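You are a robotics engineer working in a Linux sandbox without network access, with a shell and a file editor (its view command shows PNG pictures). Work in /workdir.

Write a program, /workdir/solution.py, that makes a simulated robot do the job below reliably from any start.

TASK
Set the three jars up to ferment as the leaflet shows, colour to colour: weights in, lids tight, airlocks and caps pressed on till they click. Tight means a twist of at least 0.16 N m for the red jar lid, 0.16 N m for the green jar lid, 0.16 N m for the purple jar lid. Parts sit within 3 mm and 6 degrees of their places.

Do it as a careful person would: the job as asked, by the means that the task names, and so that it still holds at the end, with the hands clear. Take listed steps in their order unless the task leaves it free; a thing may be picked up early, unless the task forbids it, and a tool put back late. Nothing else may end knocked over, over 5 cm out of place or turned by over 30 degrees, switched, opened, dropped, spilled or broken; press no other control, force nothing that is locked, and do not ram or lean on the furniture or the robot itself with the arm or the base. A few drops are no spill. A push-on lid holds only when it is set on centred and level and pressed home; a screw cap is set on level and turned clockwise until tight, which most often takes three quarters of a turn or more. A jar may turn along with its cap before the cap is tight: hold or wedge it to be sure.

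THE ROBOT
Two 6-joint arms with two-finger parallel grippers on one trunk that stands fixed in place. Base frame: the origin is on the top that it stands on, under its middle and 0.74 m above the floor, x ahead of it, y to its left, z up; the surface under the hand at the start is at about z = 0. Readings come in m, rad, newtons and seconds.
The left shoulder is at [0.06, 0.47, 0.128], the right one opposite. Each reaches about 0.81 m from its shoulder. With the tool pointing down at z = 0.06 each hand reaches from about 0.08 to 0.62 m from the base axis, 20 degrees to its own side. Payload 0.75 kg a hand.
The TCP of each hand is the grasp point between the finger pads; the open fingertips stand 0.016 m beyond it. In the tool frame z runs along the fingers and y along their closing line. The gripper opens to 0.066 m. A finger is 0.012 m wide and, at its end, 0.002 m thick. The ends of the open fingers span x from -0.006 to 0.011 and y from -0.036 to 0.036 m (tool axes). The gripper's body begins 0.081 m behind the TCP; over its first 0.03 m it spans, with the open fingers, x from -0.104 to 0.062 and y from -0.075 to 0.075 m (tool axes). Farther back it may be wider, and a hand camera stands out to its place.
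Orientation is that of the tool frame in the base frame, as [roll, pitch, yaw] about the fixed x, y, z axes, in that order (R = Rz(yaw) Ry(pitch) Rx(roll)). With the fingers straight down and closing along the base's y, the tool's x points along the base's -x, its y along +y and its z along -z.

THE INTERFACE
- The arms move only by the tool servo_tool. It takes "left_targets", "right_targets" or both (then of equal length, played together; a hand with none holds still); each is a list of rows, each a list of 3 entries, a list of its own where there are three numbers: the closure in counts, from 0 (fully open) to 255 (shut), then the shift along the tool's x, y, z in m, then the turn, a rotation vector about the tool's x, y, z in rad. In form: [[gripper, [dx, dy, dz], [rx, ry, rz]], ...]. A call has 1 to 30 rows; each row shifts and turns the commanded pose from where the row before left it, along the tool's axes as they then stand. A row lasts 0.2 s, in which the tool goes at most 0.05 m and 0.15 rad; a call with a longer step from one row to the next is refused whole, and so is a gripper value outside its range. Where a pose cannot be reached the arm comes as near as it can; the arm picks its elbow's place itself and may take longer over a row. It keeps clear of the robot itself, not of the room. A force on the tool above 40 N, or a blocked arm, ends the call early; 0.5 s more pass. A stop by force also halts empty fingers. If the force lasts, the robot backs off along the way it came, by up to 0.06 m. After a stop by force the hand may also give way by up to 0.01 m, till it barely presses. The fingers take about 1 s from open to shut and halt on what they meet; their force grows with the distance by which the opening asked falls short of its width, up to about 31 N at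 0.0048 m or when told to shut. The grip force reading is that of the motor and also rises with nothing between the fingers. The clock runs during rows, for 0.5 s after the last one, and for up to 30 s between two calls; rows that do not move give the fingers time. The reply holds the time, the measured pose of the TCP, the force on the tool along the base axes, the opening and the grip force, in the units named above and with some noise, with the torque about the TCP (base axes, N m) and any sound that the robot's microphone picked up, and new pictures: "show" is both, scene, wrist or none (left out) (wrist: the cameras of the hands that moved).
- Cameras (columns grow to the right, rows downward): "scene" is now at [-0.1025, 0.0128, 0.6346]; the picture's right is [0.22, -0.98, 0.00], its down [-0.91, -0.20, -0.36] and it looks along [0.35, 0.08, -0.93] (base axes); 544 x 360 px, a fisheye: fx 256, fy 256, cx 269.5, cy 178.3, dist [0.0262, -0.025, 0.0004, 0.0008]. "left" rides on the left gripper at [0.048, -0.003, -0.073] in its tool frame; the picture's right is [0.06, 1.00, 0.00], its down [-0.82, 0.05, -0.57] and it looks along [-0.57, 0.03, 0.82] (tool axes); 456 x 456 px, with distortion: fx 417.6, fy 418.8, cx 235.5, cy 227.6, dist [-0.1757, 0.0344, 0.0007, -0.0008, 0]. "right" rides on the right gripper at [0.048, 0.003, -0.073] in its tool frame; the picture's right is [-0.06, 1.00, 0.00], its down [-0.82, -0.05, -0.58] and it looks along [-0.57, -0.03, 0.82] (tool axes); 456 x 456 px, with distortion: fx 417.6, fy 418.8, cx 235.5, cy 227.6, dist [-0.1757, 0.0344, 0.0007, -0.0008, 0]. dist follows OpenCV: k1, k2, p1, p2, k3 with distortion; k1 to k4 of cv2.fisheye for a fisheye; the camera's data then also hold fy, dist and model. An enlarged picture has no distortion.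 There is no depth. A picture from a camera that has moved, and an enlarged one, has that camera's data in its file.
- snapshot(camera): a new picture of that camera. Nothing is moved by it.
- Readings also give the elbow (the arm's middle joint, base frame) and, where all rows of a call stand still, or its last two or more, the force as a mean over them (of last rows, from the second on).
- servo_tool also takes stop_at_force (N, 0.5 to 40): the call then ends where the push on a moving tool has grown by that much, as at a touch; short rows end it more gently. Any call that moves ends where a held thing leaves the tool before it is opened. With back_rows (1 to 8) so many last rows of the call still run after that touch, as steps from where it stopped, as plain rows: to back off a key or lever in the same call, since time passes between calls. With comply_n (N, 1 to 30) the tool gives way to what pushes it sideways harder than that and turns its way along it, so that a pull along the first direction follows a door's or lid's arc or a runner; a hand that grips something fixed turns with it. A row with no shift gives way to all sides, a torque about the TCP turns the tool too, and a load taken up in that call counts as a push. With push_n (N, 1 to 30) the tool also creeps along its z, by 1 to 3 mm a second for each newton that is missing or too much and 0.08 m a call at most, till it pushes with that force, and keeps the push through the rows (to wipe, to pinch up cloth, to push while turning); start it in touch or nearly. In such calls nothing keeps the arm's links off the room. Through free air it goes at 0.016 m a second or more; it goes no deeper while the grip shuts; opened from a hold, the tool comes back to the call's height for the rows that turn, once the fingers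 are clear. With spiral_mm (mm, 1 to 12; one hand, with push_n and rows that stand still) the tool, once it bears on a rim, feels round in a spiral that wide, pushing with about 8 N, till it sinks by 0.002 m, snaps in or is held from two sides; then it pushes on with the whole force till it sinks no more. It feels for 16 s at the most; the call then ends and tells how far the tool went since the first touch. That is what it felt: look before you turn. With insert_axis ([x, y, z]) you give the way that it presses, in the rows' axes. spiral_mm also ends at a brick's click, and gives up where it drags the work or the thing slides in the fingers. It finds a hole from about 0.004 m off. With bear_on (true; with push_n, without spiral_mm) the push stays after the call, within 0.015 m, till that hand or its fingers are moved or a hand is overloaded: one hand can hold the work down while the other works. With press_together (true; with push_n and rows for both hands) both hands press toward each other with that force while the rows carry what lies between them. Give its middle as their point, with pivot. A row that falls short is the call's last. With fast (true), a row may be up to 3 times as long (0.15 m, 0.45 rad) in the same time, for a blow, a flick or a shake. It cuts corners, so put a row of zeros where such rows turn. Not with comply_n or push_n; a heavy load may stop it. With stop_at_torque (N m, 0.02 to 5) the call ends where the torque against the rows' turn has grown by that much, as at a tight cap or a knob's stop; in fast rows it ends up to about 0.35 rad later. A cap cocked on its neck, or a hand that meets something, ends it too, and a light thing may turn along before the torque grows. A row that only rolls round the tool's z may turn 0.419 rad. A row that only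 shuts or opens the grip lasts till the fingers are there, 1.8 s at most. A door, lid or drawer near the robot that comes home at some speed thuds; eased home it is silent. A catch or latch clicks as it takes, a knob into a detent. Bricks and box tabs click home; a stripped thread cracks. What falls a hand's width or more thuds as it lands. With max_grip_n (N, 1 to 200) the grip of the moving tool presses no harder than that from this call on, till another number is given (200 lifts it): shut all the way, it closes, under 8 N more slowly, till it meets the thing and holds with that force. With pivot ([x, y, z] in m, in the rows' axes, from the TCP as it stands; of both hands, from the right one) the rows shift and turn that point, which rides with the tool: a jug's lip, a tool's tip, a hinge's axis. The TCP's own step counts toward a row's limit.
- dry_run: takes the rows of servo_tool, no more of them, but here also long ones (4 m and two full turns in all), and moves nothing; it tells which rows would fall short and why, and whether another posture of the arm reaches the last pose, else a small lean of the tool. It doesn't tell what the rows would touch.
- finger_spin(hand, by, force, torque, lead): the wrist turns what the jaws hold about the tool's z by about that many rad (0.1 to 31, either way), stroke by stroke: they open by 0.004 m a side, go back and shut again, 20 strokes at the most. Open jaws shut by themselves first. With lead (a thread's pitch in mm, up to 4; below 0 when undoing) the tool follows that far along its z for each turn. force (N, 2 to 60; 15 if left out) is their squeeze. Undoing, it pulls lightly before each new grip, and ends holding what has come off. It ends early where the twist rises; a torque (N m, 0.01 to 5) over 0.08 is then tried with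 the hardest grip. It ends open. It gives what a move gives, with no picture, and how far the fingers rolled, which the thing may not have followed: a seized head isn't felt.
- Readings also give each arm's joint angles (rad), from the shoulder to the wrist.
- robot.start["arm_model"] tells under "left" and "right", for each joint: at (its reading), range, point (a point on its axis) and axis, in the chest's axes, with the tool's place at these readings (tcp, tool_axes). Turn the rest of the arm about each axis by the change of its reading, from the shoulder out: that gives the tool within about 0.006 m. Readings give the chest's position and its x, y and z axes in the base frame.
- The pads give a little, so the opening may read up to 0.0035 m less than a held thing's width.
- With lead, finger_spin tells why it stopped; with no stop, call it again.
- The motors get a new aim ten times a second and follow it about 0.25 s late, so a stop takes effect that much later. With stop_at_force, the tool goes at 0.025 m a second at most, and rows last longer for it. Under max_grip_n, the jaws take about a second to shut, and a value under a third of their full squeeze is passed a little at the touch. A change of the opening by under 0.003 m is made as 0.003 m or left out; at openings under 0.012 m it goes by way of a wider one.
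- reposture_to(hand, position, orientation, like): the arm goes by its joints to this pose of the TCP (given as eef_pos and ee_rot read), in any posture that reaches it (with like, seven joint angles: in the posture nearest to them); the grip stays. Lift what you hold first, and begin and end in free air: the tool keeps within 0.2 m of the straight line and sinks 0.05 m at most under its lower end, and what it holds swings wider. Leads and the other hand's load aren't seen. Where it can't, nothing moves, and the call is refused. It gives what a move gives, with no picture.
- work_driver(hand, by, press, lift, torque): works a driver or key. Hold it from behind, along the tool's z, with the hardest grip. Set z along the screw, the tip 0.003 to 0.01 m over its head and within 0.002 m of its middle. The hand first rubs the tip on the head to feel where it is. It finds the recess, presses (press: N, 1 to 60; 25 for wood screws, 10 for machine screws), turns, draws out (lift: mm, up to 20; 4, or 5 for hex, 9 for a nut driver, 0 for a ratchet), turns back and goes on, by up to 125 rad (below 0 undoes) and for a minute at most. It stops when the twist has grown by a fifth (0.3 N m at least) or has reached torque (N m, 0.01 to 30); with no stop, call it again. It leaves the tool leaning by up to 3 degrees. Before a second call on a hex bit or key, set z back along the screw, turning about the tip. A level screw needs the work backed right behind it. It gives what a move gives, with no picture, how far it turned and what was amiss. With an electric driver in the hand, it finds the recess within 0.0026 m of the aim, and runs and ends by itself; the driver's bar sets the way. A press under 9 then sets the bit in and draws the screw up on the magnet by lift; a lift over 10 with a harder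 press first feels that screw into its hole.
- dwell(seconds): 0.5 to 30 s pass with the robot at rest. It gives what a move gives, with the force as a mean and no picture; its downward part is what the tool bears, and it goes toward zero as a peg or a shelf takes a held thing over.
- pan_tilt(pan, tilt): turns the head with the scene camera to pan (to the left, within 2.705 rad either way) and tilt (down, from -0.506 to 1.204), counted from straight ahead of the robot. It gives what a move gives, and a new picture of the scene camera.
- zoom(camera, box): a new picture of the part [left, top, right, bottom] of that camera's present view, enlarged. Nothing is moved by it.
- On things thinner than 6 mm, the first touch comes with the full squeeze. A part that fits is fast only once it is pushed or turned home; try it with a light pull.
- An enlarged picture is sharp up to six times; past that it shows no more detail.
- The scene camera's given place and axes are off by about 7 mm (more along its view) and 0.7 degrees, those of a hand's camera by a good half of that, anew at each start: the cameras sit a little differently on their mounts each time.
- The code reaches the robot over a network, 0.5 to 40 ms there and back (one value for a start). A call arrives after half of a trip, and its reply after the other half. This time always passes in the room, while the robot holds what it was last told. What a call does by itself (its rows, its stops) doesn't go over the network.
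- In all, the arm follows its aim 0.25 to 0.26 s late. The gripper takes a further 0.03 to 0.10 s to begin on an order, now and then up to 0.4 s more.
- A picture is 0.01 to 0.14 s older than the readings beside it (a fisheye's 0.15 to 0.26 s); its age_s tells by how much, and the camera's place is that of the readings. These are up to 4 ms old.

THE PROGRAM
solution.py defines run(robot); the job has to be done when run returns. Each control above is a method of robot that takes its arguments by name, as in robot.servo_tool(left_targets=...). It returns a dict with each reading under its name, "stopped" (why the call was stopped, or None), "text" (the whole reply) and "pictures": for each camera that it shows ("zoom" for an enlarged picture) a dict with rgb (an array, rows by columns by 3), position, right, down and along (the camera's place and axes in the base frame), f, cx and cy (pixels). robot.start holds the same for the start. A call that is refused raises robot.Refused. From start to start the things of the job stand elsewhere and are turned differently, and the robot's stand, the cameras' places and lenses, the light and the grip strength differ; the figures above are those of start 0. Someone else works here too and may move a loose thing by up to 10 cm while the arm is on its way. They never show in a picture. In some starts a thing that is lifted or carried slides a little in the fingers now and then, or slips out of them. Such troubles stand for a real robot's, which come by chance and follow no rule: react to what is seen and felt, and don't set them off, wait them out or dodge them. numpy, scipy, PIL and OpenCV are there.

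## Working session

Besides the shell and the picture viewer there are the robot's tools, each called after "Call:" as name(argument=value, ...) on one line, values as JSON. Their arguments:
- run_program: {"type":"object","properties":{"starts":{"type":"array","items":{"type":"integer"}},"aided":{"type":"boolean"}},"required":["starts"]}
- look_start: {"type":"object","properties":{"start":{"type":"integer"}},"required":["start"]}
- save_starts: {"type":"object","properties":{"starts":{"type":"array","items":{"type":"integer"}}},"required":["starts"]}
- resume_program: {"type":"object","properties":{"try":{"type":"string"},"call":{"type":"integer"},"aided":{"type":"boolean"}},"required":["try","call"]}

Start 0 reads:
clock: 0.0
left_eef_pos: [0.331, 0.1268, 0.2242]
left_ee_rot: [3.133, -0.005, -3.141]
left_contact_force: [-0.4, 0.6, -1.0]
left_wrist_torque: [0.0, 0.0, -0.01]
left_width: 0.066
left_finger_force: 0.0
left_joint angles: [0.902, 0.281, 0.0, 1.21, 0.0, 1.662, 0.902]
left_elbow: [0.147, 0.36, 0.4]
right_eef_pos: [0.3257, -0.1393, 0.2244]
right_ee_rot: [-3.133, -0.007, 3.141]
right_contact_force: [0.3, -0.7, 0.2]
right_wrist_torque: [-0.07, 0.02, 0.0]
right_width: 0.066
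right_finger_force: 0.1
right_joint angles: [0.894, 0.232, 0.0, 1.279, 0.0, 1.642, 0.892]
right_elbow: [0.139, -0.3712, 0.406]
chest position: [0.0, -0.0001, 0.128]
chest axes: [[1.0, 0.0, 0.0], [0.0, 1.0, 0.0], [0.0, 0.0, 1.0]]
head pan, tilt: [0.22, 1.201]
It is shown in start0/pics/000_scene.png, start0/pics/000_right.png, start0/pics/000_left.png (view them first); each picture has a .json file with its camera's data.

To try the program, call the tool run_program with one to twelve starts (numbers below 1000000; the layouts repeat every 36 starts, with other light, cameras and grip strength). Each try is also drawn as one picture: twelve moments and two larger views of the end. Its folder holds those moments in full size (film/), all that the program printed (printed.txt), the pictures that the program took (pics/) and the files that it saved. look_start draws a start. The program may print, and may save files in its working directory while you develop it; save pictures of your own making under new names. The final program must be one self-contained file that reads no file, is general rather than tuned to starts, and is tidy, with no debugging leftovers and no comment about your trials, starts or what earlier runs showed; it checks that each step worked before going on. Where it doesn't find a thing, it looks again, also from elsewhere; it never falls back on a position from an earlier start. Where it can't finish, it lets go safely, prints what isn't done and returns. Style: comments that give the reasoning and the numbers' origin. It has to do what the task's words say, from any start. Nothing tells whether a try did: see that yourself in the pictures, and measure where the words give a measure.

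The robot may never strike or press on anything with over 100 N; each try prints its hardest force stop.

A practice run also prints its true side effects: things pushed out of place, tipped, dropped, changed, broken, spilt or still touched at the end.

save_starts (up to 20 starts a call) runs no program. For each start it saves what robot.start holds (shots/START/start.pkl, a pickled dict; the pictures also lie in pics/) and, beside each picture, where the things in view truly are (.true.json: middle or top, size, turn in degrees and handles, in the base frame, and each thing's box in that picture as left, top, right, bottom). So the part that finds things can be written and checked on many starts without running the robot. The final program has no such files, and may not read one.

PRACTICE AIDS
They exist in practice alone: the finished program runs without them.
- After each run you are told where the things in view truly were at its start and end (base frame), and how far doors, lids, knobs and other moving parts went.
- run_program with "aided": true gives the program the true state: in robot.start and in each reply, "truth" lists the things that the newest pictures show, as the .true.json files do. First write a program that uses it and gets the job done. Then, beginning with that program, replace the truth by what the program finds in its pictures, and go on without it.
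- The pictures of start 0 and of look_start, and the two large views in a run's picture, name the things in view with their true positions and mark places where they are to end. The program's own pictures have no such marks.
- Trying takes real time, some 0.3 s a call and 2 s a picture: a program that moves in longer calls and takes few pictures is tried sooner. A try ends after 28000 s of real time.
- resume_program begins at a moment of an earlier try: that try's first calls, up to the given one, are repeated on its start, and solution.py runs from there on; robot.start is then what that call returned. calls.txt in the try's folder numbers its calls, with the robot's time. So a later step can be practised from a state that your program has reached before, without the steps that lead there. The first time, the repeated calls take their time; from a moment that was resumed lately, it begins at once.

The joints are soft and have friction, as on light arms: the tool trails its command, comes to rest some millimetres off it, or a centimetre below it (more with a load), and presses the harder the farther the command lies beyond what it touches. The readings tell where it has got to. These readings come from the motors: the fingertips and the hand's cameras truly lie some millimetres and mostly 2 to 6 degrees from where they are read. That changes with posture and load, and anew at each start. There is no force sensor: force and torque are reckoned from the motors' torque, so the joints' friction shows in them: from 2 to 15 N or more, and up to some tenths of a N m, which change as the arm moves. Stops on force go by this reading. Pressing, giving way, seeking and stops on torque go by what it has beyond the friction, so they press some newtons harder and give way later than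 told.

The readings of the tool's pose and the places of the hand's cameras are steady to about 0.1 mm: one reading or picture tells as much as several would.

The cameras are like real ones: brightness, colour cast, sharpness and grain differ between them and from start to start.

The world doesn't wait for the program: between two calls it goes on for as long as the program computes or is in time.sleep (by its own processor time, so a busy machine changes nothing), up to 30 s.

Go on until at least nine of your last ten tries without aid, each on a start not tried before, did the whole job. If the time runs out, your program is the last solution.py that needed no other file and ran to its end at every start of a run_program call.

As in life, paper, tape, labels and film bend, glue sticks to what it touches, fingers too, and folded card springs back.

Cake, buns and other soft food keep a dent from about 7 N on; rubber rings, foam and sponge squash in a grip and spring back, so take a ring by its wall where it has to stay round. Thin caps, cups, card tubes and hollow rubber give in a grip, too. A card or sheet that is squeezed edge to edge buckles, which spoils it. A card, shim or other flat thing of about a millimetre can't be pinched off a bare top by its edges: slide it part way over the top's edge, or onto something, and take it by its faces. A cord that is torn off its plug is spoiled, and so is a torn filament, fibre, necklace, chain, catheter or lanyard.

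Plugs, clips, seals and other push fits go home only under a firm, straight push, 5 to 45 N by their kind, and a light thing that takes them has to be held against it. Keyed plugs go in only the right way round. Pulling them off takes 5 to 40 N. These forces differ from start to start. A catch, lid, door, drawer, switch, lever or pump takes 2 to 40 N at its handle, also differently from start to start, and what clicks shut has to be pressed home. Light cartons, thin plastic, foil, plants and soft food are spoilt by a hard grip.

```bash
cd /workdir; ls -laR . | head -60; nproc; free -g; python3 -c "import cv2, numpy, scipy; print(cv2.__version__, numpy.__version__, scipy.__version__)"
```

```text
.:
total 16
drwxr-xr-x  4 agent agent 4096 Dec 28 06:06 .
drwxr-xr-x 22 root  root  4096 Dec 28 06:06 ..
drwxr-xr-x  2 agent agent 4096 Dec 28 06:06 pics
drwxr-xr-x  3 agent agent 4096 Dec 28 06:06 start0

./pics:
total 8
drwxr-xr-x 2 agent agent 4096 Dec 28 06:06 .
drwxr-xr-x 4 agent agent 4096 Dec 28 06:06 ..

./start0:
total 12
drwxr-xr-x 3 agent agent 4096 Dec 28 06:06 .
drwxr-xr-x 4 agent agent 4096 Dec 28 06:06 ..
drwxr-xr-x 2 agent agent 4096 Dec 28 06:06 pics

./start0/pics:
total 872
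drwxr-xr-x 2 agent agent   4096 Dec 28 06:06 .
drwxr-xr-x 3 agent agent   4096 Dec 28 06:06 ..
-rw-r--r-- 1 agent agent    275 Jan  1  1970 000_left.json
-rw-r--r-- 1 agent agent 303554 Jan  1  1970 000_left.png
-rw-r--r-- 1 agent agent    280 Jan  1  1970 000_right.json
-rw-r--r-- 1 agent agent 226698 Jan  1  1970 000_right.png
-rw-r--r-- 1 agent agent    273 Jan  1  1970 000_scene.json
-rw-r--r-- 1 agent agent 334729 Jan  1  1970 000_scene.png
2
               total        used        free      shared  buff/cache   available
Mem:               3           0           3           0           0           3
Swap:              0           0           0
4.12.0 2.3.5 1.16.1
```

View /workdir/start0/pics/000_scene.png

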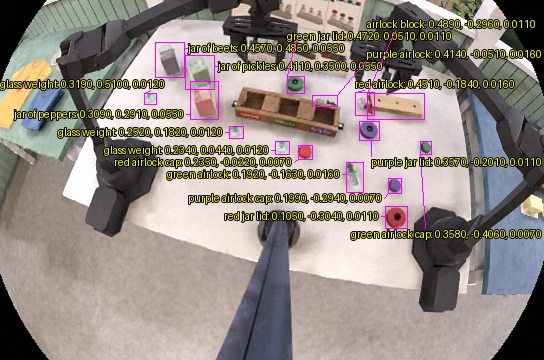

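View /workdir/start0/pics/000_right.png

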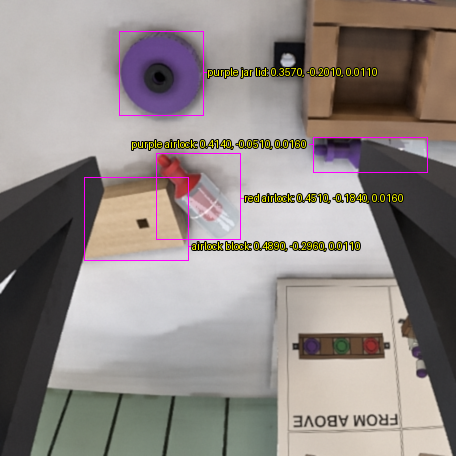

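View /workdir/start0/pics/000_left.png

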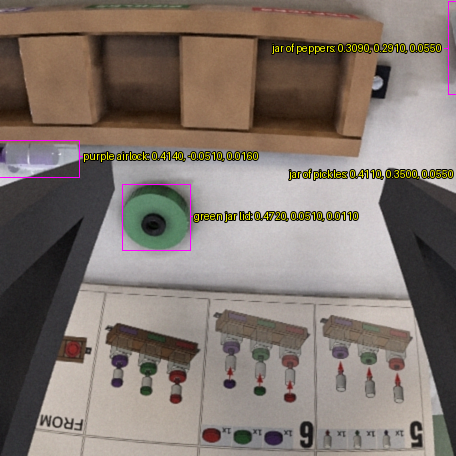

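Call:
save_starts(starts=[0,1,2,3,4,5,6,7,8,9,10,11,12,13,14,15,16,17,18,19])

```text
shots/0: start.pkl, pics/000_scene.true.json, pics/000_right.true.json, pics/000_left.true.json
shots/1: start.pkl, pics/000_scene.true.json, pics/000_right.true.json, pics/000_left.true.json
shots/2: start.pkl, pics/000_scene.true.json, pics/000_right.true.json, pics/000_left.true.json
shots/3: start.pkl, pics/000_scene.true.json, pics/000_right.true.json, pics/000_left.true.json
shots/4: start.pkl, pics/000_scene.true.json, pics/000_right.true.json, pics/000_left.true.json
shots/5: start.pkl, pics/000_scene.true.json, pics/000_right.true.json, pics/000_left.true.json
shots/6: start.pkl, pics/000_scene.true.json, pics/000_right.true.json, pics/000_left.true.json
shots/7: start.pkl, pics/000_scene.true.json, pics/000_right.true.json, pics/000_left.true.json
shots/8: start.pkl, pics/000_scene.true.json, pics/000_right.true.json, pics/000_left.true.json
shots/9: start.pkl, pics/000_scene.true.json, pics/000_right.true.json, pics/000_left.true.json
shots/10: start.pkl, pics/000_scene.true.json, pics/000_right.true.json, pics/000_left.true.json
shots/11: start.pkl, pics/000_scene.true.json, pics/000_right.true.json, pics/000_left.true.json
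shots/12: start.pkl, pics/000_scene.true.json, pics/000_right.true.json, pics/000_left.true.json
shots/13: start.pkl, pics/000_scene.true.json, pics/000_right.true.json, pics/000_left.true.json
shots/14: start.pkl, pics/000_scene.true.json, pics/000_right.true.json, pics/000_left.true.json
shots/15: start.pkl, pics/000_scene.true.json, pics/000_right.true.json, pics/000_left.true.json
shots/16: start.pkl, pics/000_scene.true.json, pics/000_right.true.json, pics/000_left.true.json
shots/17: start.pkl, pics/000_scene.true.json, pics/000_right.true.json, pics/000_left.true.json
shots/18: start.pkl, pics/000_scene.true.json, pics/000_right.true.json, pics/000_left.true.json
shots/19: start.pkl, pics/000_scene.true.json, pics/000_right.true.json, pics/000_left.true.json
```

```bash
cd /workdir; cat start0/pics/*.json; ls -R shots | head -40
```

```text
{"position": [0.2838, 0.123, 0.2973], "right": [-0.0583, 0.9983, 0.0089], "down": [0.8189, 0.0427, 0.5723], "along": [0.571, 0.0407, -0.8199], "f": 417.6, "cx": 235.5, "cy": 227.6, "fy": 418.8, "dist": [-0.1757, 0.0344, 0.0007, -0.0008, 0], "model": "radial", "age_s": 0.043}{"position": [0.2788, -0.1354, 0.2981], "right": [0.0604, 0.9981, -0.0096], "down": [0.8195, -0.0441, 0.5714], "along": [0.5699, -0.0424, -0.8206], "f": 417.6, "cx": 235.5, "cy": 227.6, "fy": 418.8, "dist": [-0.1757, 0.0344, 0.0007, -0.0008, 0], "model": "radial", "age_s": 0.049}{"position": [-0.1025, 0.0128, 0.6346], "right": [0.2184, -0.9759, 0.0], "down": [-0.9095, -0.2035, -0.3624], "along": [0.3536, 0.0791, -0.932], "f": 256.0, "cx": 269.5, "cy": 178.3, "fy": 256.0, "dist": [0.0262, -0.025, 0.0004, 0.0008], "model": "fisheye", "age_s": 0.161}shots:
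0
1
10
11
12
13
14
15
16
17
18
19
2
3
4
5
6
7
8
9

shots/0:
pics
start.pkl

shots/0/pics:
000_left.json
000_left.png
000_left.true.json
000_right.json
000_right.png
000_right.true.json
000_scene.json
000_scene.png
000_scene.true.json

shots/1:
pics
start.pkl
```

```bash
cd /workdir; cat shots/0/pics/000_scene.true.json; echo; python3 -c "
import pickle
d=pickle.load(open('shots/0/start.pkl','rb'))
for k,v in d.items():
    if k=='pictures':
        for c,p in v.items():
            print(c,{a:(b if a!='rgb' else b.shape) for a,b in p.items()})
    else: print(k,':',v)
"
```

```text
{"time_s": 0.0, "things": [{"name": "jar of peppers", "centre": [0.309, 0.291, 0.055], "size": [0.056, 0.056, 0.11], "yaw": 26.0, "tilt": 0, "foot_top_z": [0.0, 0.11], "box": [190, 81, 218, 119]}, {"name": "glass weight", "centre": [0.252, 0.182, 0.012], "size": [0.038, 0.038, 0.024], "yaw": -99.0, "tilt": 0, "foot_top_z": [0.0, 0.024], "box": [229, 126, 243, 138]}, {"name": "jar of pickles", "centre": [0.411, 0.35, 0.055], "size": [0.056, 0.056, 0.11], "yaw": -133.0, "tilt": 0, "foot_top_z": [0.0, 0.11], "box": [185, 55, 214, 89]}, {"name": "glass weight", "centre": [0.234, 0.044, 0.012], "size": [0.038, 0.038, 0.024], "yaw": -102.0, "tilt": 0, "foot_top_z": [0.0, 0.024], "box": [275, 141, 289, 154]}, {"name": "jar of beets", "centre": [0.457, 0.485, 0.055], "size": [0.056, 0.056, 0.11], "yaw": 123.0, "tilt": 0, "foot_top_z": [0.0, 0.11], "box": [155, 42, 184, 77]}, {"name": "glass weight", "centre": [0.319, 0.51, 0.012], "size": [0.038, 0.038, 0.024], "yaw": 31.0, "tilt": 0, "foot_top_z": [0.0, 0.024], "box": [144, 93, 156, 104]}, {"name": "red jar lid", "centre": [0.105, -0.304, 0.011], "size": [0.055, 0.055, 0.021], "yaw": -19.0, "tilt": 0, "foot_top_z": [0.0, 0.021], "box": [385, 206, 407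, 228]}, {"name": "red airlock", "centre": [0.451, -0.184, 0.016], "size": [0.032, 0.032, 0.081], "yaw": -143.0, "tilt": 90, "foot_top_z": [0.0, 0.032], "box": [355, 92, 374, 115]}, {"name": "red airlock cap", "centre": [0.235, -0.022, 0.007], "size": [0.038, 0.038, 0.014], "yaw": -22.0, "tilt": 0, "foot_top_z": [0.0, 0.014], "box": [298, 145, 312, 159]}, {"name": "green jar lid", "centre": [0.472, 0.051, 0.011], "size": [0.055, 0.055, 0.021], "yaw": 15.0, "tilt": 0, "foot_top_z": [0.0, 0.021], "box": [287, 76, 304, 93]}, {"name": "green airlock", "centre": [0.192, -0.163, 0.016], "size": [0.032, 0.032, 0.081], "yaw": 24.0, "tilt": 90, "foot_top_z": [0.0, 0.032], "box": [346, 162, 363, 192]}, {"name": "green airlock cap", "centre": [0.358, -0.406, 0.007], "size": [0.038, 0.038, 0.014], "yaw": -166.0, "tilt": 0, "foot_top_z": [0.0, 0.014], "box": [420, 141, 431, 154]}, {"name": "purple jar lid", "centre": [0.357, -0.201, 0.011], "size": [0.055, 0.055, 0.021], "yaw": -168.0, "tilt": 0, "foot_top_z": [0.0, 0.021], "box": [359, 121, 379, 140]}, {"name": "purple airlock", "centre": [0.414, -0.051, 0.016], "size": [0.032, 0.032, 0.081], "yaw": -90.0, "tilt": 90, "foot_top_z": [0.0, 0.032], "box": [312, 95, 337, 106]}, {"name": "purple airlock cap", "centre": [0.199, -0.294, 0.007], "size": [0.038, 0.038, 0.014], "yaw": 49.0, "tilt": 0, "foot_top_z": [0.0, 0.014], "box": [388, 178, 401, 193]}, {"name": "airlock block", "centre": [0.489, -0.296, 0.011], "size": [0.194, 0.058, 0.022], "yaw": -80.0, "tilt": 0, "foot_top_z": [0.0, 0.022], "box": [367, 93, 424, 119]}]}
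stopped : None
text : clock: 0.0
left_eef_pos: [0.331, 0.1268, 0.2242]
left_ee_rot: [3.133, -0.005, -3.141]
left_contact_force: [-0.4, 0.6, -1.0]
left_wrist_torque: [0.0, 0.0, -0.01]
left_width: 0.066
left_finger_force: 0.0
left_joint angles: [0.902, 0.281, 0.0, 1.21, 0.0, 1.662, 0.902]
left_elbow: [0.147, 0.36, 0.4]
right_eef_pos: [0.3257, -0.1393, 0.2244]
right_ee_rot: [-3.133, -0.007, 3.141]
right_contact_force: [0.3, -0.7, 0.2]
right_wrist_torque: [-0.07, 0.02, 0.0]
right_width: 0.066
right_finger_force: 0.1
right_joint angles: [0.894, 0.232, 0.0, 1.279, 0.0, 1.642, 0.892]
right_elbow: [0.139, -0.3712, 0.406]
chest position: [0.0, -0.0001, 0.128]
chest axes: [[1.0, 0.0, 0.0], [0.0, 1.0, 0.0], [0.0, 0.0, 1.0]]
head pan, tilt: [0.22, 1.201]
clock : 0.0
left_eef_pos : [0.331, 0.1268, 0.2242]
left_ee_rot : [3.133, -0.005, -3.141]
left_contact_force : [-0.4, 0.6, -1.0]
left_wrist_torque : [0.0, 0.0, -0.01]
left_width : 0.066
left_finger_force : 0.0
left_joint angles : [0.902, 0.281, 0.0, 1.21, 0.0, 1.662, 0.902]
left_elbow : [0.147, 0.36, 0.4]
right_eef_pos : [0.3257, -0.1393, 0.2244]
right_ee_rot : [-3.133, -0.007, 3.141]
right_contact_force : [0.3, -0.7, 0.2]
right_wrist_torque : [-0.07, 0.02, 0.0]
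right_width : 0.066
right_finger_force : 0.1
right_joint angles : [0.894, 0.232, 0.0, 1.279, 0.0, 1.642, 0.892]
right_elbow : [0.139, -0.3712, 0.406]
chest position : [0.0, -0.0001, 0.128]
chest axes : [[1.0, 0.0, 0.0], [0.0, 1.0, 0.0], [0.0, 0.0, 1.0]]
head pan, tilt : [0.22, 1.201]
scene {'position': array([-0.1025,  0.0128,  0.6346]), 'right': array([ 0.2184, -0.9759,  0.    ]), 'down': array([-0.9095, -0.2035, -0.3624]), 'along': array([ 0.3536,  0.0791, -0.932 ]), 'f': 256.0, 'cx': 269.5, 'cy': 178.3, 'fy': 256.0, 'dist': array([ 0.0262, -0.025 ,  0.0004,  0.0008]), 'model': 'fisheye', 'age_s': 0.161, 'rgb': (360, 544, 3)}
right {'position': array([ 0.2788, -0.1354,  0.2981]), 'right': array([ 0.0604,  0.9981, -0.0096]), 'down': array([ 0.8195, -0.0441,  0.5714]), 'along': array([ 0.5699, -0.0424, -0.8206]), 'f': 417.6, 'cx': 235.5, 'cy': 227.6, 'fy': 418.8, 'dist': array([-0.1757,  0.0344,  0.0007, -0.0008,  0.    ]), 'model': 'radial', 'age_s': 0.049, 'rgb': (456, 456, 3)}
left {'position': array([0.2838, 0.123 , 0.2973]), 'right': array([-0.0583,  0.9983,  0.0089]), 'down': array([0.8189, 0.0427, 0.5723]), 'along': array([ 0.571 ,  0.0407, -0.8199]), 'f': 417.6, 'cx': 235.5, 'cy': 227.6, 'fy': 418.8, 'dist': array([-0.1757,  0.0344,  0.0007, -0.0008,  0.    ]), 'model': 'radial', 'age_s': 0.043, 'rgb': (456, 456, 3)}
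arm_model : {'left': {'at': [0.90268, 0.28117, 0.0, 1.20899, -0.00052, 1.66225, 0.90146], 'range': [[-3.05433, 3.05433], [-1.81514, 1.22173], [0.0, 0.0], [0.03491, 3.10669], [-3.05433, 3.05433], [-1.8326, 2.19911], [-3.05433, 3.05433]], 'point': [[0.06, 0.47, -0.048], [0.06, 0.47, 0.0], [0.06, 0.47, 0.0], [0.147, 0.3598, 0.2717], [0.2705, 0.2033, 0.2878], [0.3323, 0.125, 0.2959], [0.3316, 0.126, 0.1912]], 'axis': [[0.0, 0.0, -1.0], [0.7849, 0.6196, 0.0], [0.0, 0.0, 0.0], [0.7849, 0.6196, 0.0], [-0.6175, 0.7824, -0.0805], [0.7849, 0.6196, 0.0005], [0.0062, -0.0088, 0.9999]], 'slides': [False, False, False, False, False, False, False], 'tcp': [0.3311, 0.1268, 0.0962], 'tool_axes': [[-1.0, 0.0002, 0.0055], [0.0003, 1.0, 0.0088], [-0.0055, 0.0088, -0.9999]]}, 'right': {'at': [0.89413, 0.23195, 0.0, 1.27968, -0.00017, 1.64183, 0.89256], 'range': [[-3.05433, 3.05433], [-1.81514, 1.22173], [0.0, 0.0], [0.03491, 3.10669], [-3.05433, 3.05433], [-1.8326, 2.19911], [-3.05433, 3.05433]], 'point': [[0.06, -0.47, -0.048], [0.06, -0.47, 0.0], [0.06, -0.47, 0.0], [0.1395, -0.371, 0.2783], [0.2645, -0.2154, 0.2901], [0.327, -0.1376, 0.296], [0.3262, -0.1385, 0.1913]], 'axis': [[0.0, 0.0, 1.0], [-0.7797, 0.6262, 0.0], [0.0, 0.0, 0.0], [-0.7797, 0.6262, 0.0], [0.6251, 0.7783, 0.0591], [-0.7797, 0.6262, -0.0001], [-0.0074, -0.0094, -0.9999]], 'slides': [False, False, False, False, False, False, False], 'tcp': [0.3256, -0.1394, 0.0963], 'tool_axes': [[-1.0, -0.0007, 0.0066], [-0.0007, 1.0, -0.0094], [-0.0066, -0.0094, -0.9999]]}}
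```

Call:
save_starts(starts=[20,21,22,23,24,25,26,27,28,29,30,31,32,33,34,35])

```text
shots/20: start.pkl, pics/000_scene.true.json, pics/000_right.true.json, pics/000_left.true.json
shots/21: start.pkl, pics/000_scene.true.json, pics/000_right.true.json, pics/000_left.true.json
shots/22: start.pkl, pics/000_scene.true.json, pics/000_right.true.json, pics/000_left.true.json
shots/23: start.pkl, pics/000_scene.true.json, pics/000_right.true.json, pics/000_left.true.json
shots/24: start.pkl, pics/000_scene.true.json, pics/000_right.true.json, pics/000_left.true.json
shots/25: start.pkl, pics/000_scene.true.json, pics/000_right.true.json, pics/000_left.true.json
shots/26: start.pkl, pics/000_scene.true.json, pics/000_right.true.json, pics/000_left.true.json
shots/27: start.pkl, pics/000_scene.true.json, pics/000_right.true.json, pics/000_left.true.json
shots/28: start.pkl, pics/000_scene.true.json, pics/000_right.true.json, pics/000_left.true.json
shots/29: start.pkl, pics/000_scene.true.json, pics/000_right.true.json, pics/000_left.true.json
shots/30: start.pkl, pics/000_scene.true.json, pics/000_right.true.json, pics/000_left.true.json
shots/31: start.pkl, pics/000_scene.true.json, pics/000_right.true.json, pics/000_left.true.json
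shots/32: start.pkl, pics/000_scene.true.json, pics/000_right.true.json, pics/000_left.true.json
shots/33: start.pkl, pics/000_scene.true.json, pics/000_right.true.json, pics/000_left.true.json
shots/34: start.pkl, pics/000_scene.true.json, pics/000_right.true.json, pics/000_left.true.json
shots/35: start.pkl, pics/000_scene.true.json, pics/000_right.true.json, pics/000_left.true.json
```

Call:
look_start(start=1)

```text
clock: 0.0
left_eef_pos: [0.3692, 0.1974, 0.2237]
left_ee_rot: [3.133, -0.009, 3.141]
left_contact_force: [-0.4, 0.8, -0.8]
left_wrist_torque: [-0.02, -0.03, 0.01]
left_width: 0.066
left_finger_force: 0.1
left_joint angles: [0.723, 0.19, 0.0, 1.34, 0.0, 1.625, 0.723]
left_elbow: [0.1458, 0.394, 0.411]
right_eef_pos: [0.3319, -0.1243, 0.2505]
right_ee_rot: [-3.131, -0.007, -3.14]
right_contact_force: [0.9, 0.9, 1.1]
right_wrist_torque: [-0.05, 0.03, 0.03]
right_width: 0.066
right_finger_force: 0.2
right_joint angles: [0.904, 0.307, 0.0, 1.084, 0.0, 1.765, 0.901]
right_elbow: [0.151, -0.3542, 0.3961]
chest position: [-0.0001, 0.0002, 0.128]
chest axes: [[1.0, 0.0004, 0.0], [-0.0004, 1.0, 0.0], [0.0, 0.0, 1.0]]
head pan, tilt: [-0.04, 0.925]
pictures: runs/003_start1/pics/000_scene.png, runs/003_start1/pics/000_right.png, runs/003_start1/pics/000_left.png
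```

View /workdir/runs/003_start1/pics/000_scene.png

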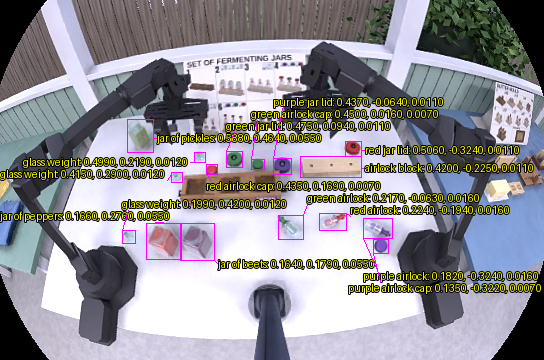

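```bash
cd /workdir; mkdir -p tmp; python3 -c "
import cv2, numpy as np
ims=[cv2.imread(f'shots/{i}/pics/000_scene.png') for i in range(12)]
g=np.vstack([np.hstack(ims[r*3:r*3+3]) for r in range(4)])
cv2.imwrite('tmp/grid0.png',g)
"
```

```text
(no output)
```

View /workdir/tmp/grid0.png

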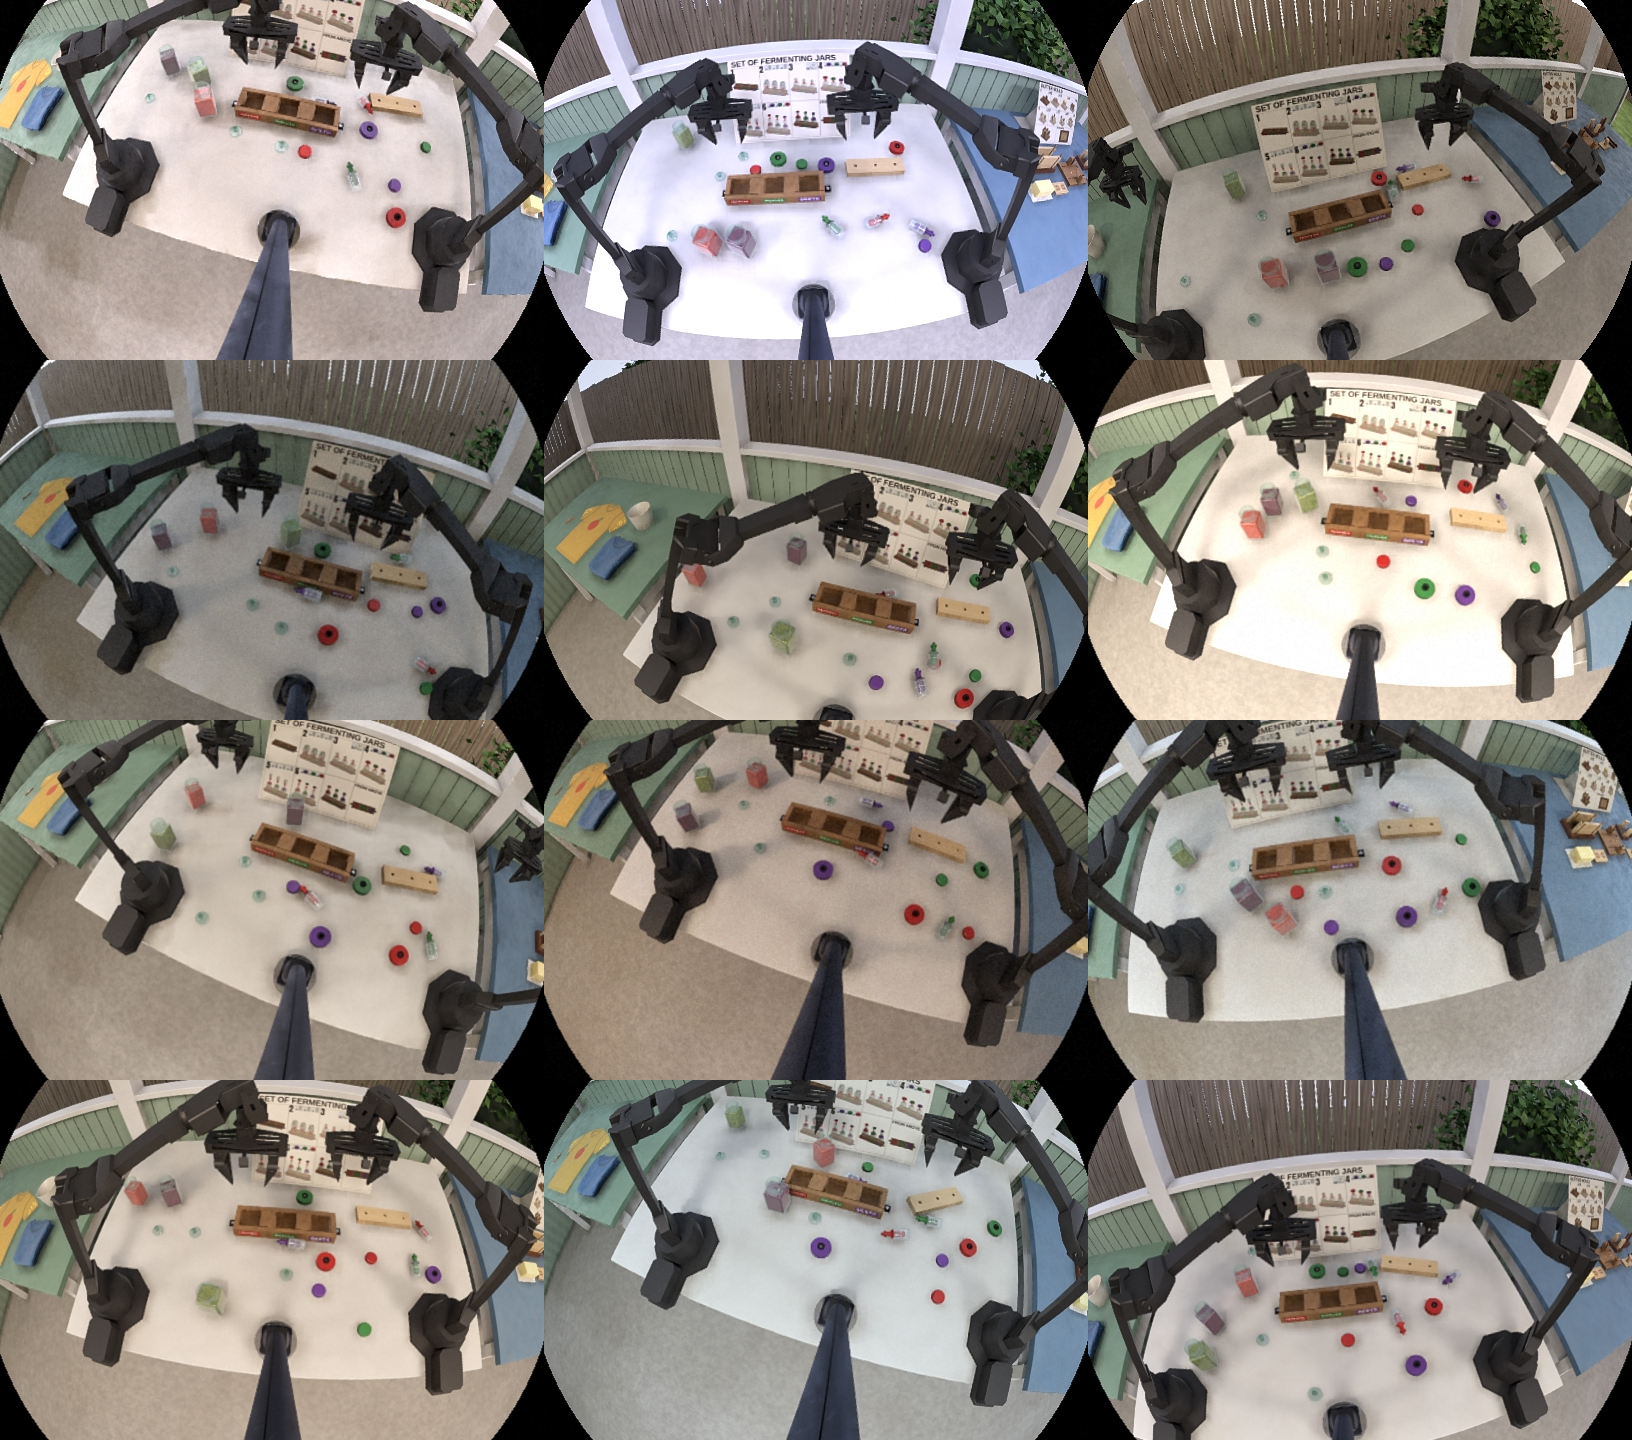

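```bash
cd /workdir; cat > tmp/stats.py <<'E'
import json,pickle,numpy as np,collections
D=collections.defaultdict(list)
for s in range(36):
    seen={}
    for c in ['scene','left','right']:
        for t in json.load(open(f'shots/{s}/pics/000_{c}.true.json'))['things']:
            seen[(t['name'],tuple(t['centre']))]=t
    for (n,c),t in seen.items(): D[n].append(list(c)+[t['yaw'],t['tilt']]+t['size'])
    d=pickle.load(open(f'shots/{s}/start.pkl','rb'))
    print(s,len(seen),d['left_eef_pos'],d['left_ee_rot'],d['right_eef_pos'],d['right_ee_rot'],d['head pan, tilt'],d['scene']['f'],d['left']['f'],d['chest position'])
for n,v in D.items():
    v=np.array(v);print(n,len(v),v.min(0),v.max(0))
E
python3 tmp/stats.py
cat > solution.py <<'E'
import numpy as np
def run(robot):
    print(robot.start.keys())
    r=robot.pan_tilt(pan=0.0,tilt=0.8)
    print(r['text'])
    r=robot.zoom(camera='scene',box=[200,100,350,220])
    print(r['text']); print({k:(v if k!='rgb' else v.shape) for k,v in r['pictures']['zoom'].items()})
    r=robot.zoom(camera='scene',box=[200,100,280,160])
    r=robot.zoom(camera='scene',box=[270,100,350,160])
    r=robot.zoom(camera='scene',box=[200,150,280,210])
    r=robot.zoom(camera='scene',box=[270,150,350,210])
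    r=robot.zoom(camera='scene',box=[200,200,350,280])
    r=robot.zoom(camera='right',box=[100,100,300,300])
    print(r['text']); print({k:(v if k!='rgb' else v.shape) for k,v in r['pictures']['zoom'].items()})
E
```

```text
Traceback (most recent call last):
  File "/workdir/tmp/stats.py", line 10, in <module>
    print(s,len(seen),d['left_eef_pos'],d['left_ee_rot'],d['right_eef_pos'],d['right_ee_rot'],d['head pan, tilt'],d['scene']['f'],d['left']['f'],d['chest position'])
                                                                                                                  ~^^^^^^^^^
KeyError: 'scene'
```

Call:
run_program(starts=[6], aided=true)

```text
start 6: the program ran to its end; ended at 1 s after 8 calls; force stops 0; side effects: none; picture: runs/004_start6/film.png
truly, at the start (base frame, m): jar of peppers middle [0.427, 0.52, 0.055], turned -122.0 degrees; glass weight middle [0.17, 0.165, 0.012], turned 157.0 degrees; jar of pickles middle [0.231, 0.52, 0.055], turned -173.0 degrees; glass weight middle [0.258, 0.248, 0.012], turned 31.0 degrees; jar of beets middle [0.471, 0.17, 0.055], turned 109.0 degrees; glass weight middle [0.051, 0.281, 0.012], turned 101.0 degrees; red jar lid middle [0.149, -0.251, 0.011], turned -27.0 degrees; red airlock middle [0.218, 0.034, 0.016], turned 60.0 degrees; red airlock cap middle [0.248, -0.29, 0.007], turned -91.0 degrees; green jar lid middle [0.313, -0.098, 0.011], turned 89.0 degrees; green airlock middle [0.209, -0.344, 0.016], turned 21.0 degrees; green airlock cap middle [0.513, -0.218, 0.007], turned 3.0 degrees; purple jar lid middle [0.121, -0.028, 0.011], turned 133.0 degrees; purple airlock middle [0.467, -0.331, 0.016], turned 95.0 degrees; purple airlock cap middle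 [0.232, 0.088, 0.007], turned 66.0 degrees; airlock block middle [0.397, -0.247, 0.011], turned -78.0 degrees
truly, at the end (base frame, m): jar of peppers middle [0.427, 0.52, 0.055], turned -122.0 degrees; glass weight middle [0.17, 0.165, 0.012], turned 157.0 degrees; jar of pickles middle [0.231, 0.52, 0.055], turned -173.0 degrees; glass weight middle [0.258, 0.248, 0.012], turned 31.0 degrees; jar of beets middle [0.471, 0.17, 0.055], turned 109.0 degrees; glass weight middle [0.051, 0.281, 0.012], turned 101.0 degrees; red jar lid middle [0.149, -0.251, 0.011], turned -27.0 degrees; red airlock middle [0.218, 0.034, 0.016], turned 60.0 degrees; red airlock cap middle [0.248, -0.29, 0.007], turned -91.0 degrees; green jar lid middle [0.313, -0.098, 0.011], turned 89.0 degrees; green airlock middle [0.209, -0.344, 0.016], turned 21.0 degrees; green airlock cap middle [0.513, -0.218, 0.007], turned 3.0 degrees; purple jar lid middle [0.121, -0.028, 0.011], turned 133.0 degrees; purple airlock middle [0.467, -0.331, 0.016], turned 95.0 degrees; purple airlock cap middle [0.232, 0.088, 0.007], turned 66.0 degrees; airlock block middle [0.397, -0.247, 0.011], turned -78.0 degrees
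dict_keys(['stopped', 'text', 'clock', 'left_eef_pos', 'left_ee_rot', 'left_contact_force', 'left_wrist_torque', 'left_width', 'left_finger_force', 'left_joint angles', 'left_elbow', 'right_eef_pos', 'right_ee_rot', 'right_contact_force', 'right_wrist_torque', 'right_width', 'right_finger_force', 'right_joint angles', 'right_elbow', 'chest position', 'chest axes', 'head pan, tilt', 'truth', 'pictures', 'arm_model'])
clock: 1.3
left_eef_pos: [0.4015, 0.3524, 0.2248]
left_ee_rot: [3.133, -0.007, 3.14]
left_contact_force: [2.1, -0.6, 2.6]
left_wrist_torque: [0.1, 0.18, 0.07]
left_width: 0.0659
left_finger_force: 0.1
left_joint angles: [0.335, 0.012, 0.0, 1.567, -0.005, 1.573, 0.332]
left_elbow: [0.1199, 0.449, 0.4271]
right_eef_pos: [0.3959, -0.4694, 0.2204]
right_ee_rot: [-3.14, -0.01, -3.14]
right_contact_force: [5.0, -0.3, 4.5]
right_wrist_torque: [0.07, 0.38, 0.02]
right_width: 0.0659
right_finger_force: 0.1
right_joint angles: [0.002, -0.07, 0.0, 1.679, -0.002, 1.545, 0.0]
right_elbow: [0.098, -0.47, 0.431]
chest position: [-0.0, 0.0001, 0.1281]
chest axes: [[1.0, 0.0, 0.0], [0.0, 1.0, 0.0], [0.0, 0.0, 1.0]]
head pan, tilt: [0.0, 0.799]
3.42 times; it has an f, cx and cy of its own
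{'position': array([-7.36e-02, -1.00e-04,  6.64e-01]), 'right': array([-7.e-04, -1.e+00,  0.e+00]), 'down': array([-7.172e-01,  5.000e-04, -6.969e-01]), 'along': array([ 6.969e-01, -5.000e-04, -7.172e-01]), 'f': 875.9, 'cx': 250.6, 'cy': 340.3, 'age_s': 0.219, 'rgb': (544, 544, 3)}
2.21 times; it has an f, cx and cy of its own
{'position': array([ 0.3489, -0.4665,  0.294 ]), 'right': array([ 0.0572,  0.9983, -0.0011]), 'down': array([ 0.8235, -0.0465,  0.5653]), 'along': array([ 0.5643, -0.0332, -0.8249]), 'f': 922.2, 'cx': 310.1, 'cy': 292.0, 'age_s': 0.029, 'rgb': (456, 456, 3)}
```

```bash
cd /workdir; ls -R runs/004_start6; cat runs/004_start6/calls.txt; sed -i "s/d\['scene'\]/d['pictures']['scene']/; s/d\['left'\]\['f'\]/d['pictures']['left']['f']/" tmp/stats.py; python3 tmp/stats.py
```

```text
runs/004_start6:
calls.txt
film
film.png
pics
printed.txt
solution.py

runs/004_start6/film:
00_0s.png
01_0s.png
02_0s.png
03_1s.png
04_1s.png
05_1s.png
06_1s.png
07_1s.png
08_1s.png
09_1s.png
10_1s.png
11_1s.png

runs/004_start6/pics:
000_left.json
000_left.png
000_right.json
000_right.png
000_scene.json
000_scene.png
001_scene.json
001_scene.png
002_zoom.json
002_zoom.png
003_zoom.json
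003_zoom.png
004_zoom.json
004_zoom.png
005_zoom.json
005_zoom.png
006_zoom.json
006_zoom.png
007_zoom.json
007_zoom.png
008_zoom.json
008_zoom.png
1 1.3 s pan_tilt
2 1.3 s zoom
3 1.3 s zoom
4 1.4 s zoom
5 1.4 s zoom
6 1.4 s zoom
7 1.4 s zoom
8 1.4 s zoom
0 16 [0.331, 0.1268, 0.2242] [3.133, -0.005, -3.141] [0.3257, -0.1393, 0.2244] [-3.133, -0.007, 3.141] [0.22, 1.201] 256.0 417.6 [0.0, -0.0001, 0.128]
1 16 [0.3692, 0.1974, 0.2237] [3.133, -0.009, 3.141] [0.3319, -0.1243, 0.2505] [-3.131, -0.007, -3.14] [-0.04, 0.925] 256.0 417.6 [-0.0001, 0.0002, 0.128]
2 16 [0.3957, 0.4698, 0.2421] [3.14, -0.013, 3.141] [0.3367, -0.3797, 0.2463] [-3.138, -0.007, -3.14] [-0.316, 0.834] 256.0 417.6 [0.0001, -0.0, 0.128]
3 16 [0.3498, 0.2299, 0.2242] [3.135, -0.009, 3.142] [0.3479, -0.0659, 0.2223] [-3.129, -0.009, -3.138] [0.339, 0.857] 256.0 417.6 [0.0001, -0.0002, 0.128]
4 16 [0.3468, 0.0737, 0.223] [3.129, -0.007, 3.14] [0.2973, -0.1933, 0.2797] [-3.133, -0.005, 3.141] [0.309, 0.747] 256.0 417.6 [-0.0001, -0.0001, 0.1279]
5 16 [0.3169, 0.1592, 0.2678] [3.131, -0.007, 3.142] [0.3134, -0.1655, 0.2562] [-3.135, -0.005, -3.14] [0.131, 1.004] 256.0 417.6 [0.0001, -0.0001, 0.1279]
6 16 [0.4015, 0.3521, 0.2248] [3.136, -0.009, 3.14] [0.3959, -0.4694, 0.2205] [-3.14, -0.01, -3.14] [0.398, 1.136] 256.0 417.6 [-0.0, 0.0001, 0.1281]
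7 16 [0.3137, 0.1654, 0.2458] [3.131, -0.007, 3.14] [0.2725, -0.099, 0.2807] [-3.131, -0.005, -3.14] [0.325, 1.201] 256.0 417.6 [0.0, -0.0002, 0.128]
8 16 [0.3159, 0.1609, 0.2762] [3.131, -0.009, 3.14] [0.3467, -0.0721, 0.2223] [-3.129, -0.009, -3.14] [-0.133, 1.201] 256.0 417.6 [0.0, 0.0, 0.1278]
9 16 [0.2784, 0.0814, 0.2717] [3.129, -0.007, 3.142] [0.3233, -0.144, 0.2614] [-3.131, -0.009, -3.14] [0.091, 1.086] 256.0 417.6 [-0.0, -0.0, 0.1279]
10 16 [0.3677, 0.2008, 0.2245] [3.135, -0.007, -3.141] [0.3282, -0.1332, 0.2554] [-3.131, -0.009, -3.14] [0.311, 1.201] 256.0 417.6 [0.0, -0.0, 0.1278]
11 16 [0.3429, 0.0886, 0.2239] [3.131, -0.007, -3.142] [0.3605, -0.2127, 0.2253] [-3.134, -0.007, -3.14] [-0.15, 0.813] 256.0 417.6 [-0.0001, 0.0001, 0.1281]
12 16 [0.3198, 0.153, 0.2247] [3.135, -0.005, -3.142] [0.3362, -0.1119, 0.2235] [-3.131, -0.009, -3.14] [-0.063, 0.976] 256.0 417.6 [0.0, -0.0, 0.128]
13 16 [0.3364, 0.1098, 0.2233] [3.131, -0.009, 3.141] [0.3329, -0.12, 0.224] [-3.131, -0.003, -3.14] [-0.094, 1.201] 256.0 417.6 [0.0, 0.0, 0.128]
14 16 [0.3472, 0.0708, 0.2224] [3.131, -0.009, 3.142] [0.3072, -0.285, 0.3179] [-3.133, -0.007, -3.141] [-0.358, 1.201] 256.0 417.6 [-0.0001, 0.0002, 0.128]
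15 16 [0.3114, 0.17, 0.2887] [3.133, -0.009, -3.14] [0.328, -0.1344, 0.2233] [-3.131, -0.008, -3.142] [0.019, 0.906] 256.0 417.6 [-0.0, -0.0, 0.1278]
16 16 [0.2785, 0.0837, 0.2754] [3.131, -0.005, 3.14] [0.3057, -0.1787, 0.2515] [-3.133, -0.005, 3.142] [0.204, 0.902] 256.0 417.6 [-0.0001, -0.0, 0.1282]
17 16 [0.2969, 0.1941, 0.2804] [3.135, -0.005, -3.142] [0.2882, -0.0343, 0.2483] [-3.129, -0.007, -3.14] [0.361, 1.031] 256.0 417.6 [-0.0001, 0.0001, 0.1279]
18 16 [0.3576, 0.2758, 0.2253] [3.136, -0.007, 3.14] [0.2871, -0.0419, 0.2625] [-3.128, -0.007, -3.14] [0.154, 1.201] 256.0 417.6 [-0.0, -0.0, 0.1279]
19 16 [0.3423, 0.0913, 0.2229] [3.131, -0.009, 3.142] [0.3186, -0.1557, 0.2476] [-3.133, -0.007, -3.14] [0.253, 1.075] 256.0 417.6 [0.0, -0.0002, 0.128]
20 16 [0.3468, 0.0737, 0.2231] [3.133, -0.007, 3.14] [0.3017, -0.1862, 0.2543] [-3.135, -0.005, -3.14] [0.101, 0.712] 256.0 417.6 [0.0001, 0.0002, 0.1278]
21 16 [0.2764, 0.0891, 0.2763] [3.129, -0.007, 3.141] [0.275, -0.0912, 0.2784] [-3.131, -0.007, -3.138] [0.061, 1.201] 256.0 417.6 [0.0, -0.0002, 0.1278]
22 16 [0.3339, 0.1185, 0.2233] [3.131, -0.009, 3.141] [0.3006, -0.1875, 0.2679] [-3.136, -0.005, -3.14] [-0.009, 0.703] 256.0 417.6 [-0.0, 0.0001, 0.1278]
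23 16 [0.334, 0.1182, 0.2232] [3.131, -0.007, -3.142] [0.3171, -0.1581, 0.2536] [-3.135, -0.009, -3.14] [0.035, 0.757] 256.0 417.6 [-0.0, -0.0, 0.1281]
24 16 [0.3323, 0.2548, 0.2637] [3.135, -0.007, 3.14] [0.3523, -0.0381, 0.2215] [-3.128, -0.011, -3.14] [0.255, 0.749] 256.0 417.6 [0.0, 0.0001, 0.1278]
25 16 [0.341, 0.0959, 0.2231] [3.131, -0.007, 3.14] [0.2673, -0.1138, 0.2786] [-3.131, -0.007, -3.14] [-0.403, 1.201] 256.0 417.6 [0.0001, 0.0, 0.1281]
26 16 [0.3252, 0.1407, 0.2235] [3.131, -0.007, 3.14] [0.3158, -0.1609, 0.2771] [-3.135, -0.005, -3.138] [0.093, 1.052] 256.0 417.6 [0.0001, 0.0, 0.1279]
27 16 [0.314, 0.2767, 0.2754] [3.135, -0.009, 3.14] [0.2897, -0.0187, 0.2222] [-3.128, -0.007, -3.14] [-0.073, 1.201] 256.0 417.6 [-0.0001, 0.0001, 0.1278]
28 16 [0.3958, 0.4704, 0.2425] [-3.14, -0.012, 3.141] [0.3603, -0.465, 0.2477] [-3.138, -0.011, 3.142] [-0.377, 1.201] 256.0 417.6 [-0.0, -0.0002, 0.1279]
29 16 [0.3455, 0.0802, 0.2233] [3.131, -0.007, 3.142] [0.396, -0.4704, 0.218] [3.14, -0.009, -3.14] [-0.089, 0.873] 256.0 417.6 [0.0, -0.0001, 0.1279]
30 16 [0.309, 0.2828, 0.3162] [3.136, -0.005, 3.142] [0.3955, -0.4695, 0.2047] [-3.14, -0.008, -3.14] [0.337, 0.756] 256.0 417.6 [0.0, 0.0001, 0.128]
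31 16 [0.3251, 0.2636, 0.2519] [3.136, -0.007, 3.14] [0.2887, -0.0211, 0.2223] [-3.129, -0.007, -3.14] [0.368, 0.738] 256.0 417.6 [-0.0002, -0.0001, 0.128]
32 16 [0.3213, 0.149, 0.2241] [3.133, -0.009, -3.142] [0.3425, -0.0919, 0.248] [-3.129, -0.009, -3.14] [0.15, 1.14] 256.0 417.6 [0.0, -0.0001, 0.1279]
33 16 [0.3247, 0.1426, 0.2239] [3.132, -0.007, -3.142] [0.3309, -0.1263, 0.2234] [-3.131, -0.009, -3.14] [0.271, 0.93] 256.0 417.6 [-0.0001, -0.0001, 0.128]
34 16 [0.3167, 0.2743, 0.2874] [3.137, -0.007, 3.141] [0.3519, -0.0394, 0.2217] [-3.128, -0.01, -3.14] [0.127, 1.021] 256.0 417.6 [-0.0001, 0.0, 0.128]
35 16 [0.3651, 0.204, 0.2239] [3.135, -0.007, 3.142] [0.3364, -0.1106, 0.2239] [-3.133, -0.005, -3.14] [0.347, 0.827] 256.0 417.6 [0.0, 0.0002, 0.1281]
jar of peppers 36 [ 8.60e-02  6.50e-02  5.50e-02 -1.59e+02  0.00e+00  5.60e-02  5.60e-02
  1.10e-01] [5.70e-01 5.53e-01 5.50e-02 1.68e+02 0.00e+00 5.60e-02 5.60e-02 1.10e-01]
glass weight 108 [ 3.30e-02 -8.10e-02  1.20e-02 -1.79e+02  0.00e+00  3.80e-02  3.80e-02
  2.40e-02] [6.19e-01 5.72e-01 1.20e-02 1.78e+02 0.00e+00 3.80e-02 3.80e-02 2.40e-02]
jar of pickles 36 [ 5.60e-02  7.70e-02  5.50e-02 -1.78e+02  0.00e+00  5.60e-02  5.60e-02
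  1.10e-01] [5.88e-01 5.94e-01 5.50e-02 1.75e+02 0.00e+00 5.60e-02 5.60e-02 1.10e-01]
jar of beets 36 [ 3.30e-02 -2.20e-02  5.50e-02 -1.77e+02  0.00e+00  5.60e-02  5.60e-02
  1.10e-01] [5.32e-01 5.72e-01 5.50e-02 1.80e+02 0.00e+00 5.60e-02 5.60e-02 1.10e-01]
red jar lid 35 [ 2.80e-02 -4.64e-01  1.10e-02 -1.49e+02  0.00e+00  5.50e-02  5.50e-02
  2.10e-02] [ 5.68e-01 -3.80e-02  1.10e-02  1.75e+02  0.00e+00  5.50e-02  5.50e-02
  2.10e-02]
red airlock 36 [ 6.20e-02 -5.90e-01  1.60e-02 -1.75e+02  0.00e+00  3.20e-02  3.20e-02
  8.10e-02] [5.06e-01 1.64e-01 5.40e-02 1.73e+02 1.04e+02 3.20e-02 3.20e-02 8.10e-02]
red airlock cap 36 [ 1.50e-02 -3.62e-01  7.00e-03 -1.76e+02  0.00e+00  3.80e-02  3.80e-02
  1.40e-02] [5.58e-01 2.21e-01 7.00e-03 1.61e+02 0.00e+00 3.80e-02 3.80e-02 1.40e-02]
green jar lid 36 [ 1.08e-01 -4.39e-01  1.10e-02 -1.72e+02  0.00e+00  5.50e-02  5.50e-02
  2.10e-02] [5.68e-01 1.73e-01 1.10e-02 1.24e+02 0.00e+00 5.50e-02 5.50e-02 2.10e-02]
green airlock 36 [ 5.30e-02 -4.91e-01  1.60e-02 -1.75e+02  7.10e+01  3.20e-02  3.20e-02
  8.10e-02] [ 5.14e-01 -1.90e-02  3.00e-02  1.75e+02  1.07e+02  3.20e-02  3.20e-02
  8.10e-02]
green airlock cap 36 [ 3.40e-02 -5.19e-01  7.00e-03 -1.70e+02  0.00e+00  3.80e-02  3.80e-02
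  1.40e-02] [5.76e-01 1.76e-01 7.00e-03 1.78e+02 0.00e+00 3.80e-02 3.80e-02 1.40e-02]
purple jar lid 36 [ 9.30e-02 -5.65e-01  1.10e-02 -1.77e+02  0.00e+00  5.50e-02  5.50e-02
  2.10e-02] [5.69e-01 1.55e-01 1.10e-02 1.78e+02 0.00e+00 5.50e-02 5.50e-02 2.10e-02]
purple airlock 36 [ 1.59e-01 -5.66e-01  1.60e-02 -1.78e+02  9.00e+01  3.20e-02  3.20e-02
  8.10e-02] [5.12e-01 1.30e-01 1.60e-02 1.69e+02 9.00e+01 3.20e-02 3.20e-02 8.10e-02]
purple airlock cap 36 [ 3.70e-02 -4.15e-01  7.00e-03 -1.78e+02  0.00e+00  3.80e-02  3.80e-02
  1.40e-02] [5.10e-01 8.80e-02 7.00e-03 1.69e+02 0.00e+00 3.80e-02 3.80e-02 1.40e-02]
airlock block 32 [ 3.60e-01 -4.25e-01  1.10e-02 -1.22e+02  0.00e+00  1.94e-01  5.80e-02
  2.20e-02] [ 4.89e-01 -1.82e-01  1.10e-02 -5.60e+01  0.00e+00  1.94e-01  5.80e-02
  2.20e-02]
leaflet 5 [  0.578  -0.132   0.133 -89.      0.      0.42    0.193   0.265] [  0.649   0.123   0.133 -79.      0.      0.42    0.193   0.265]
```

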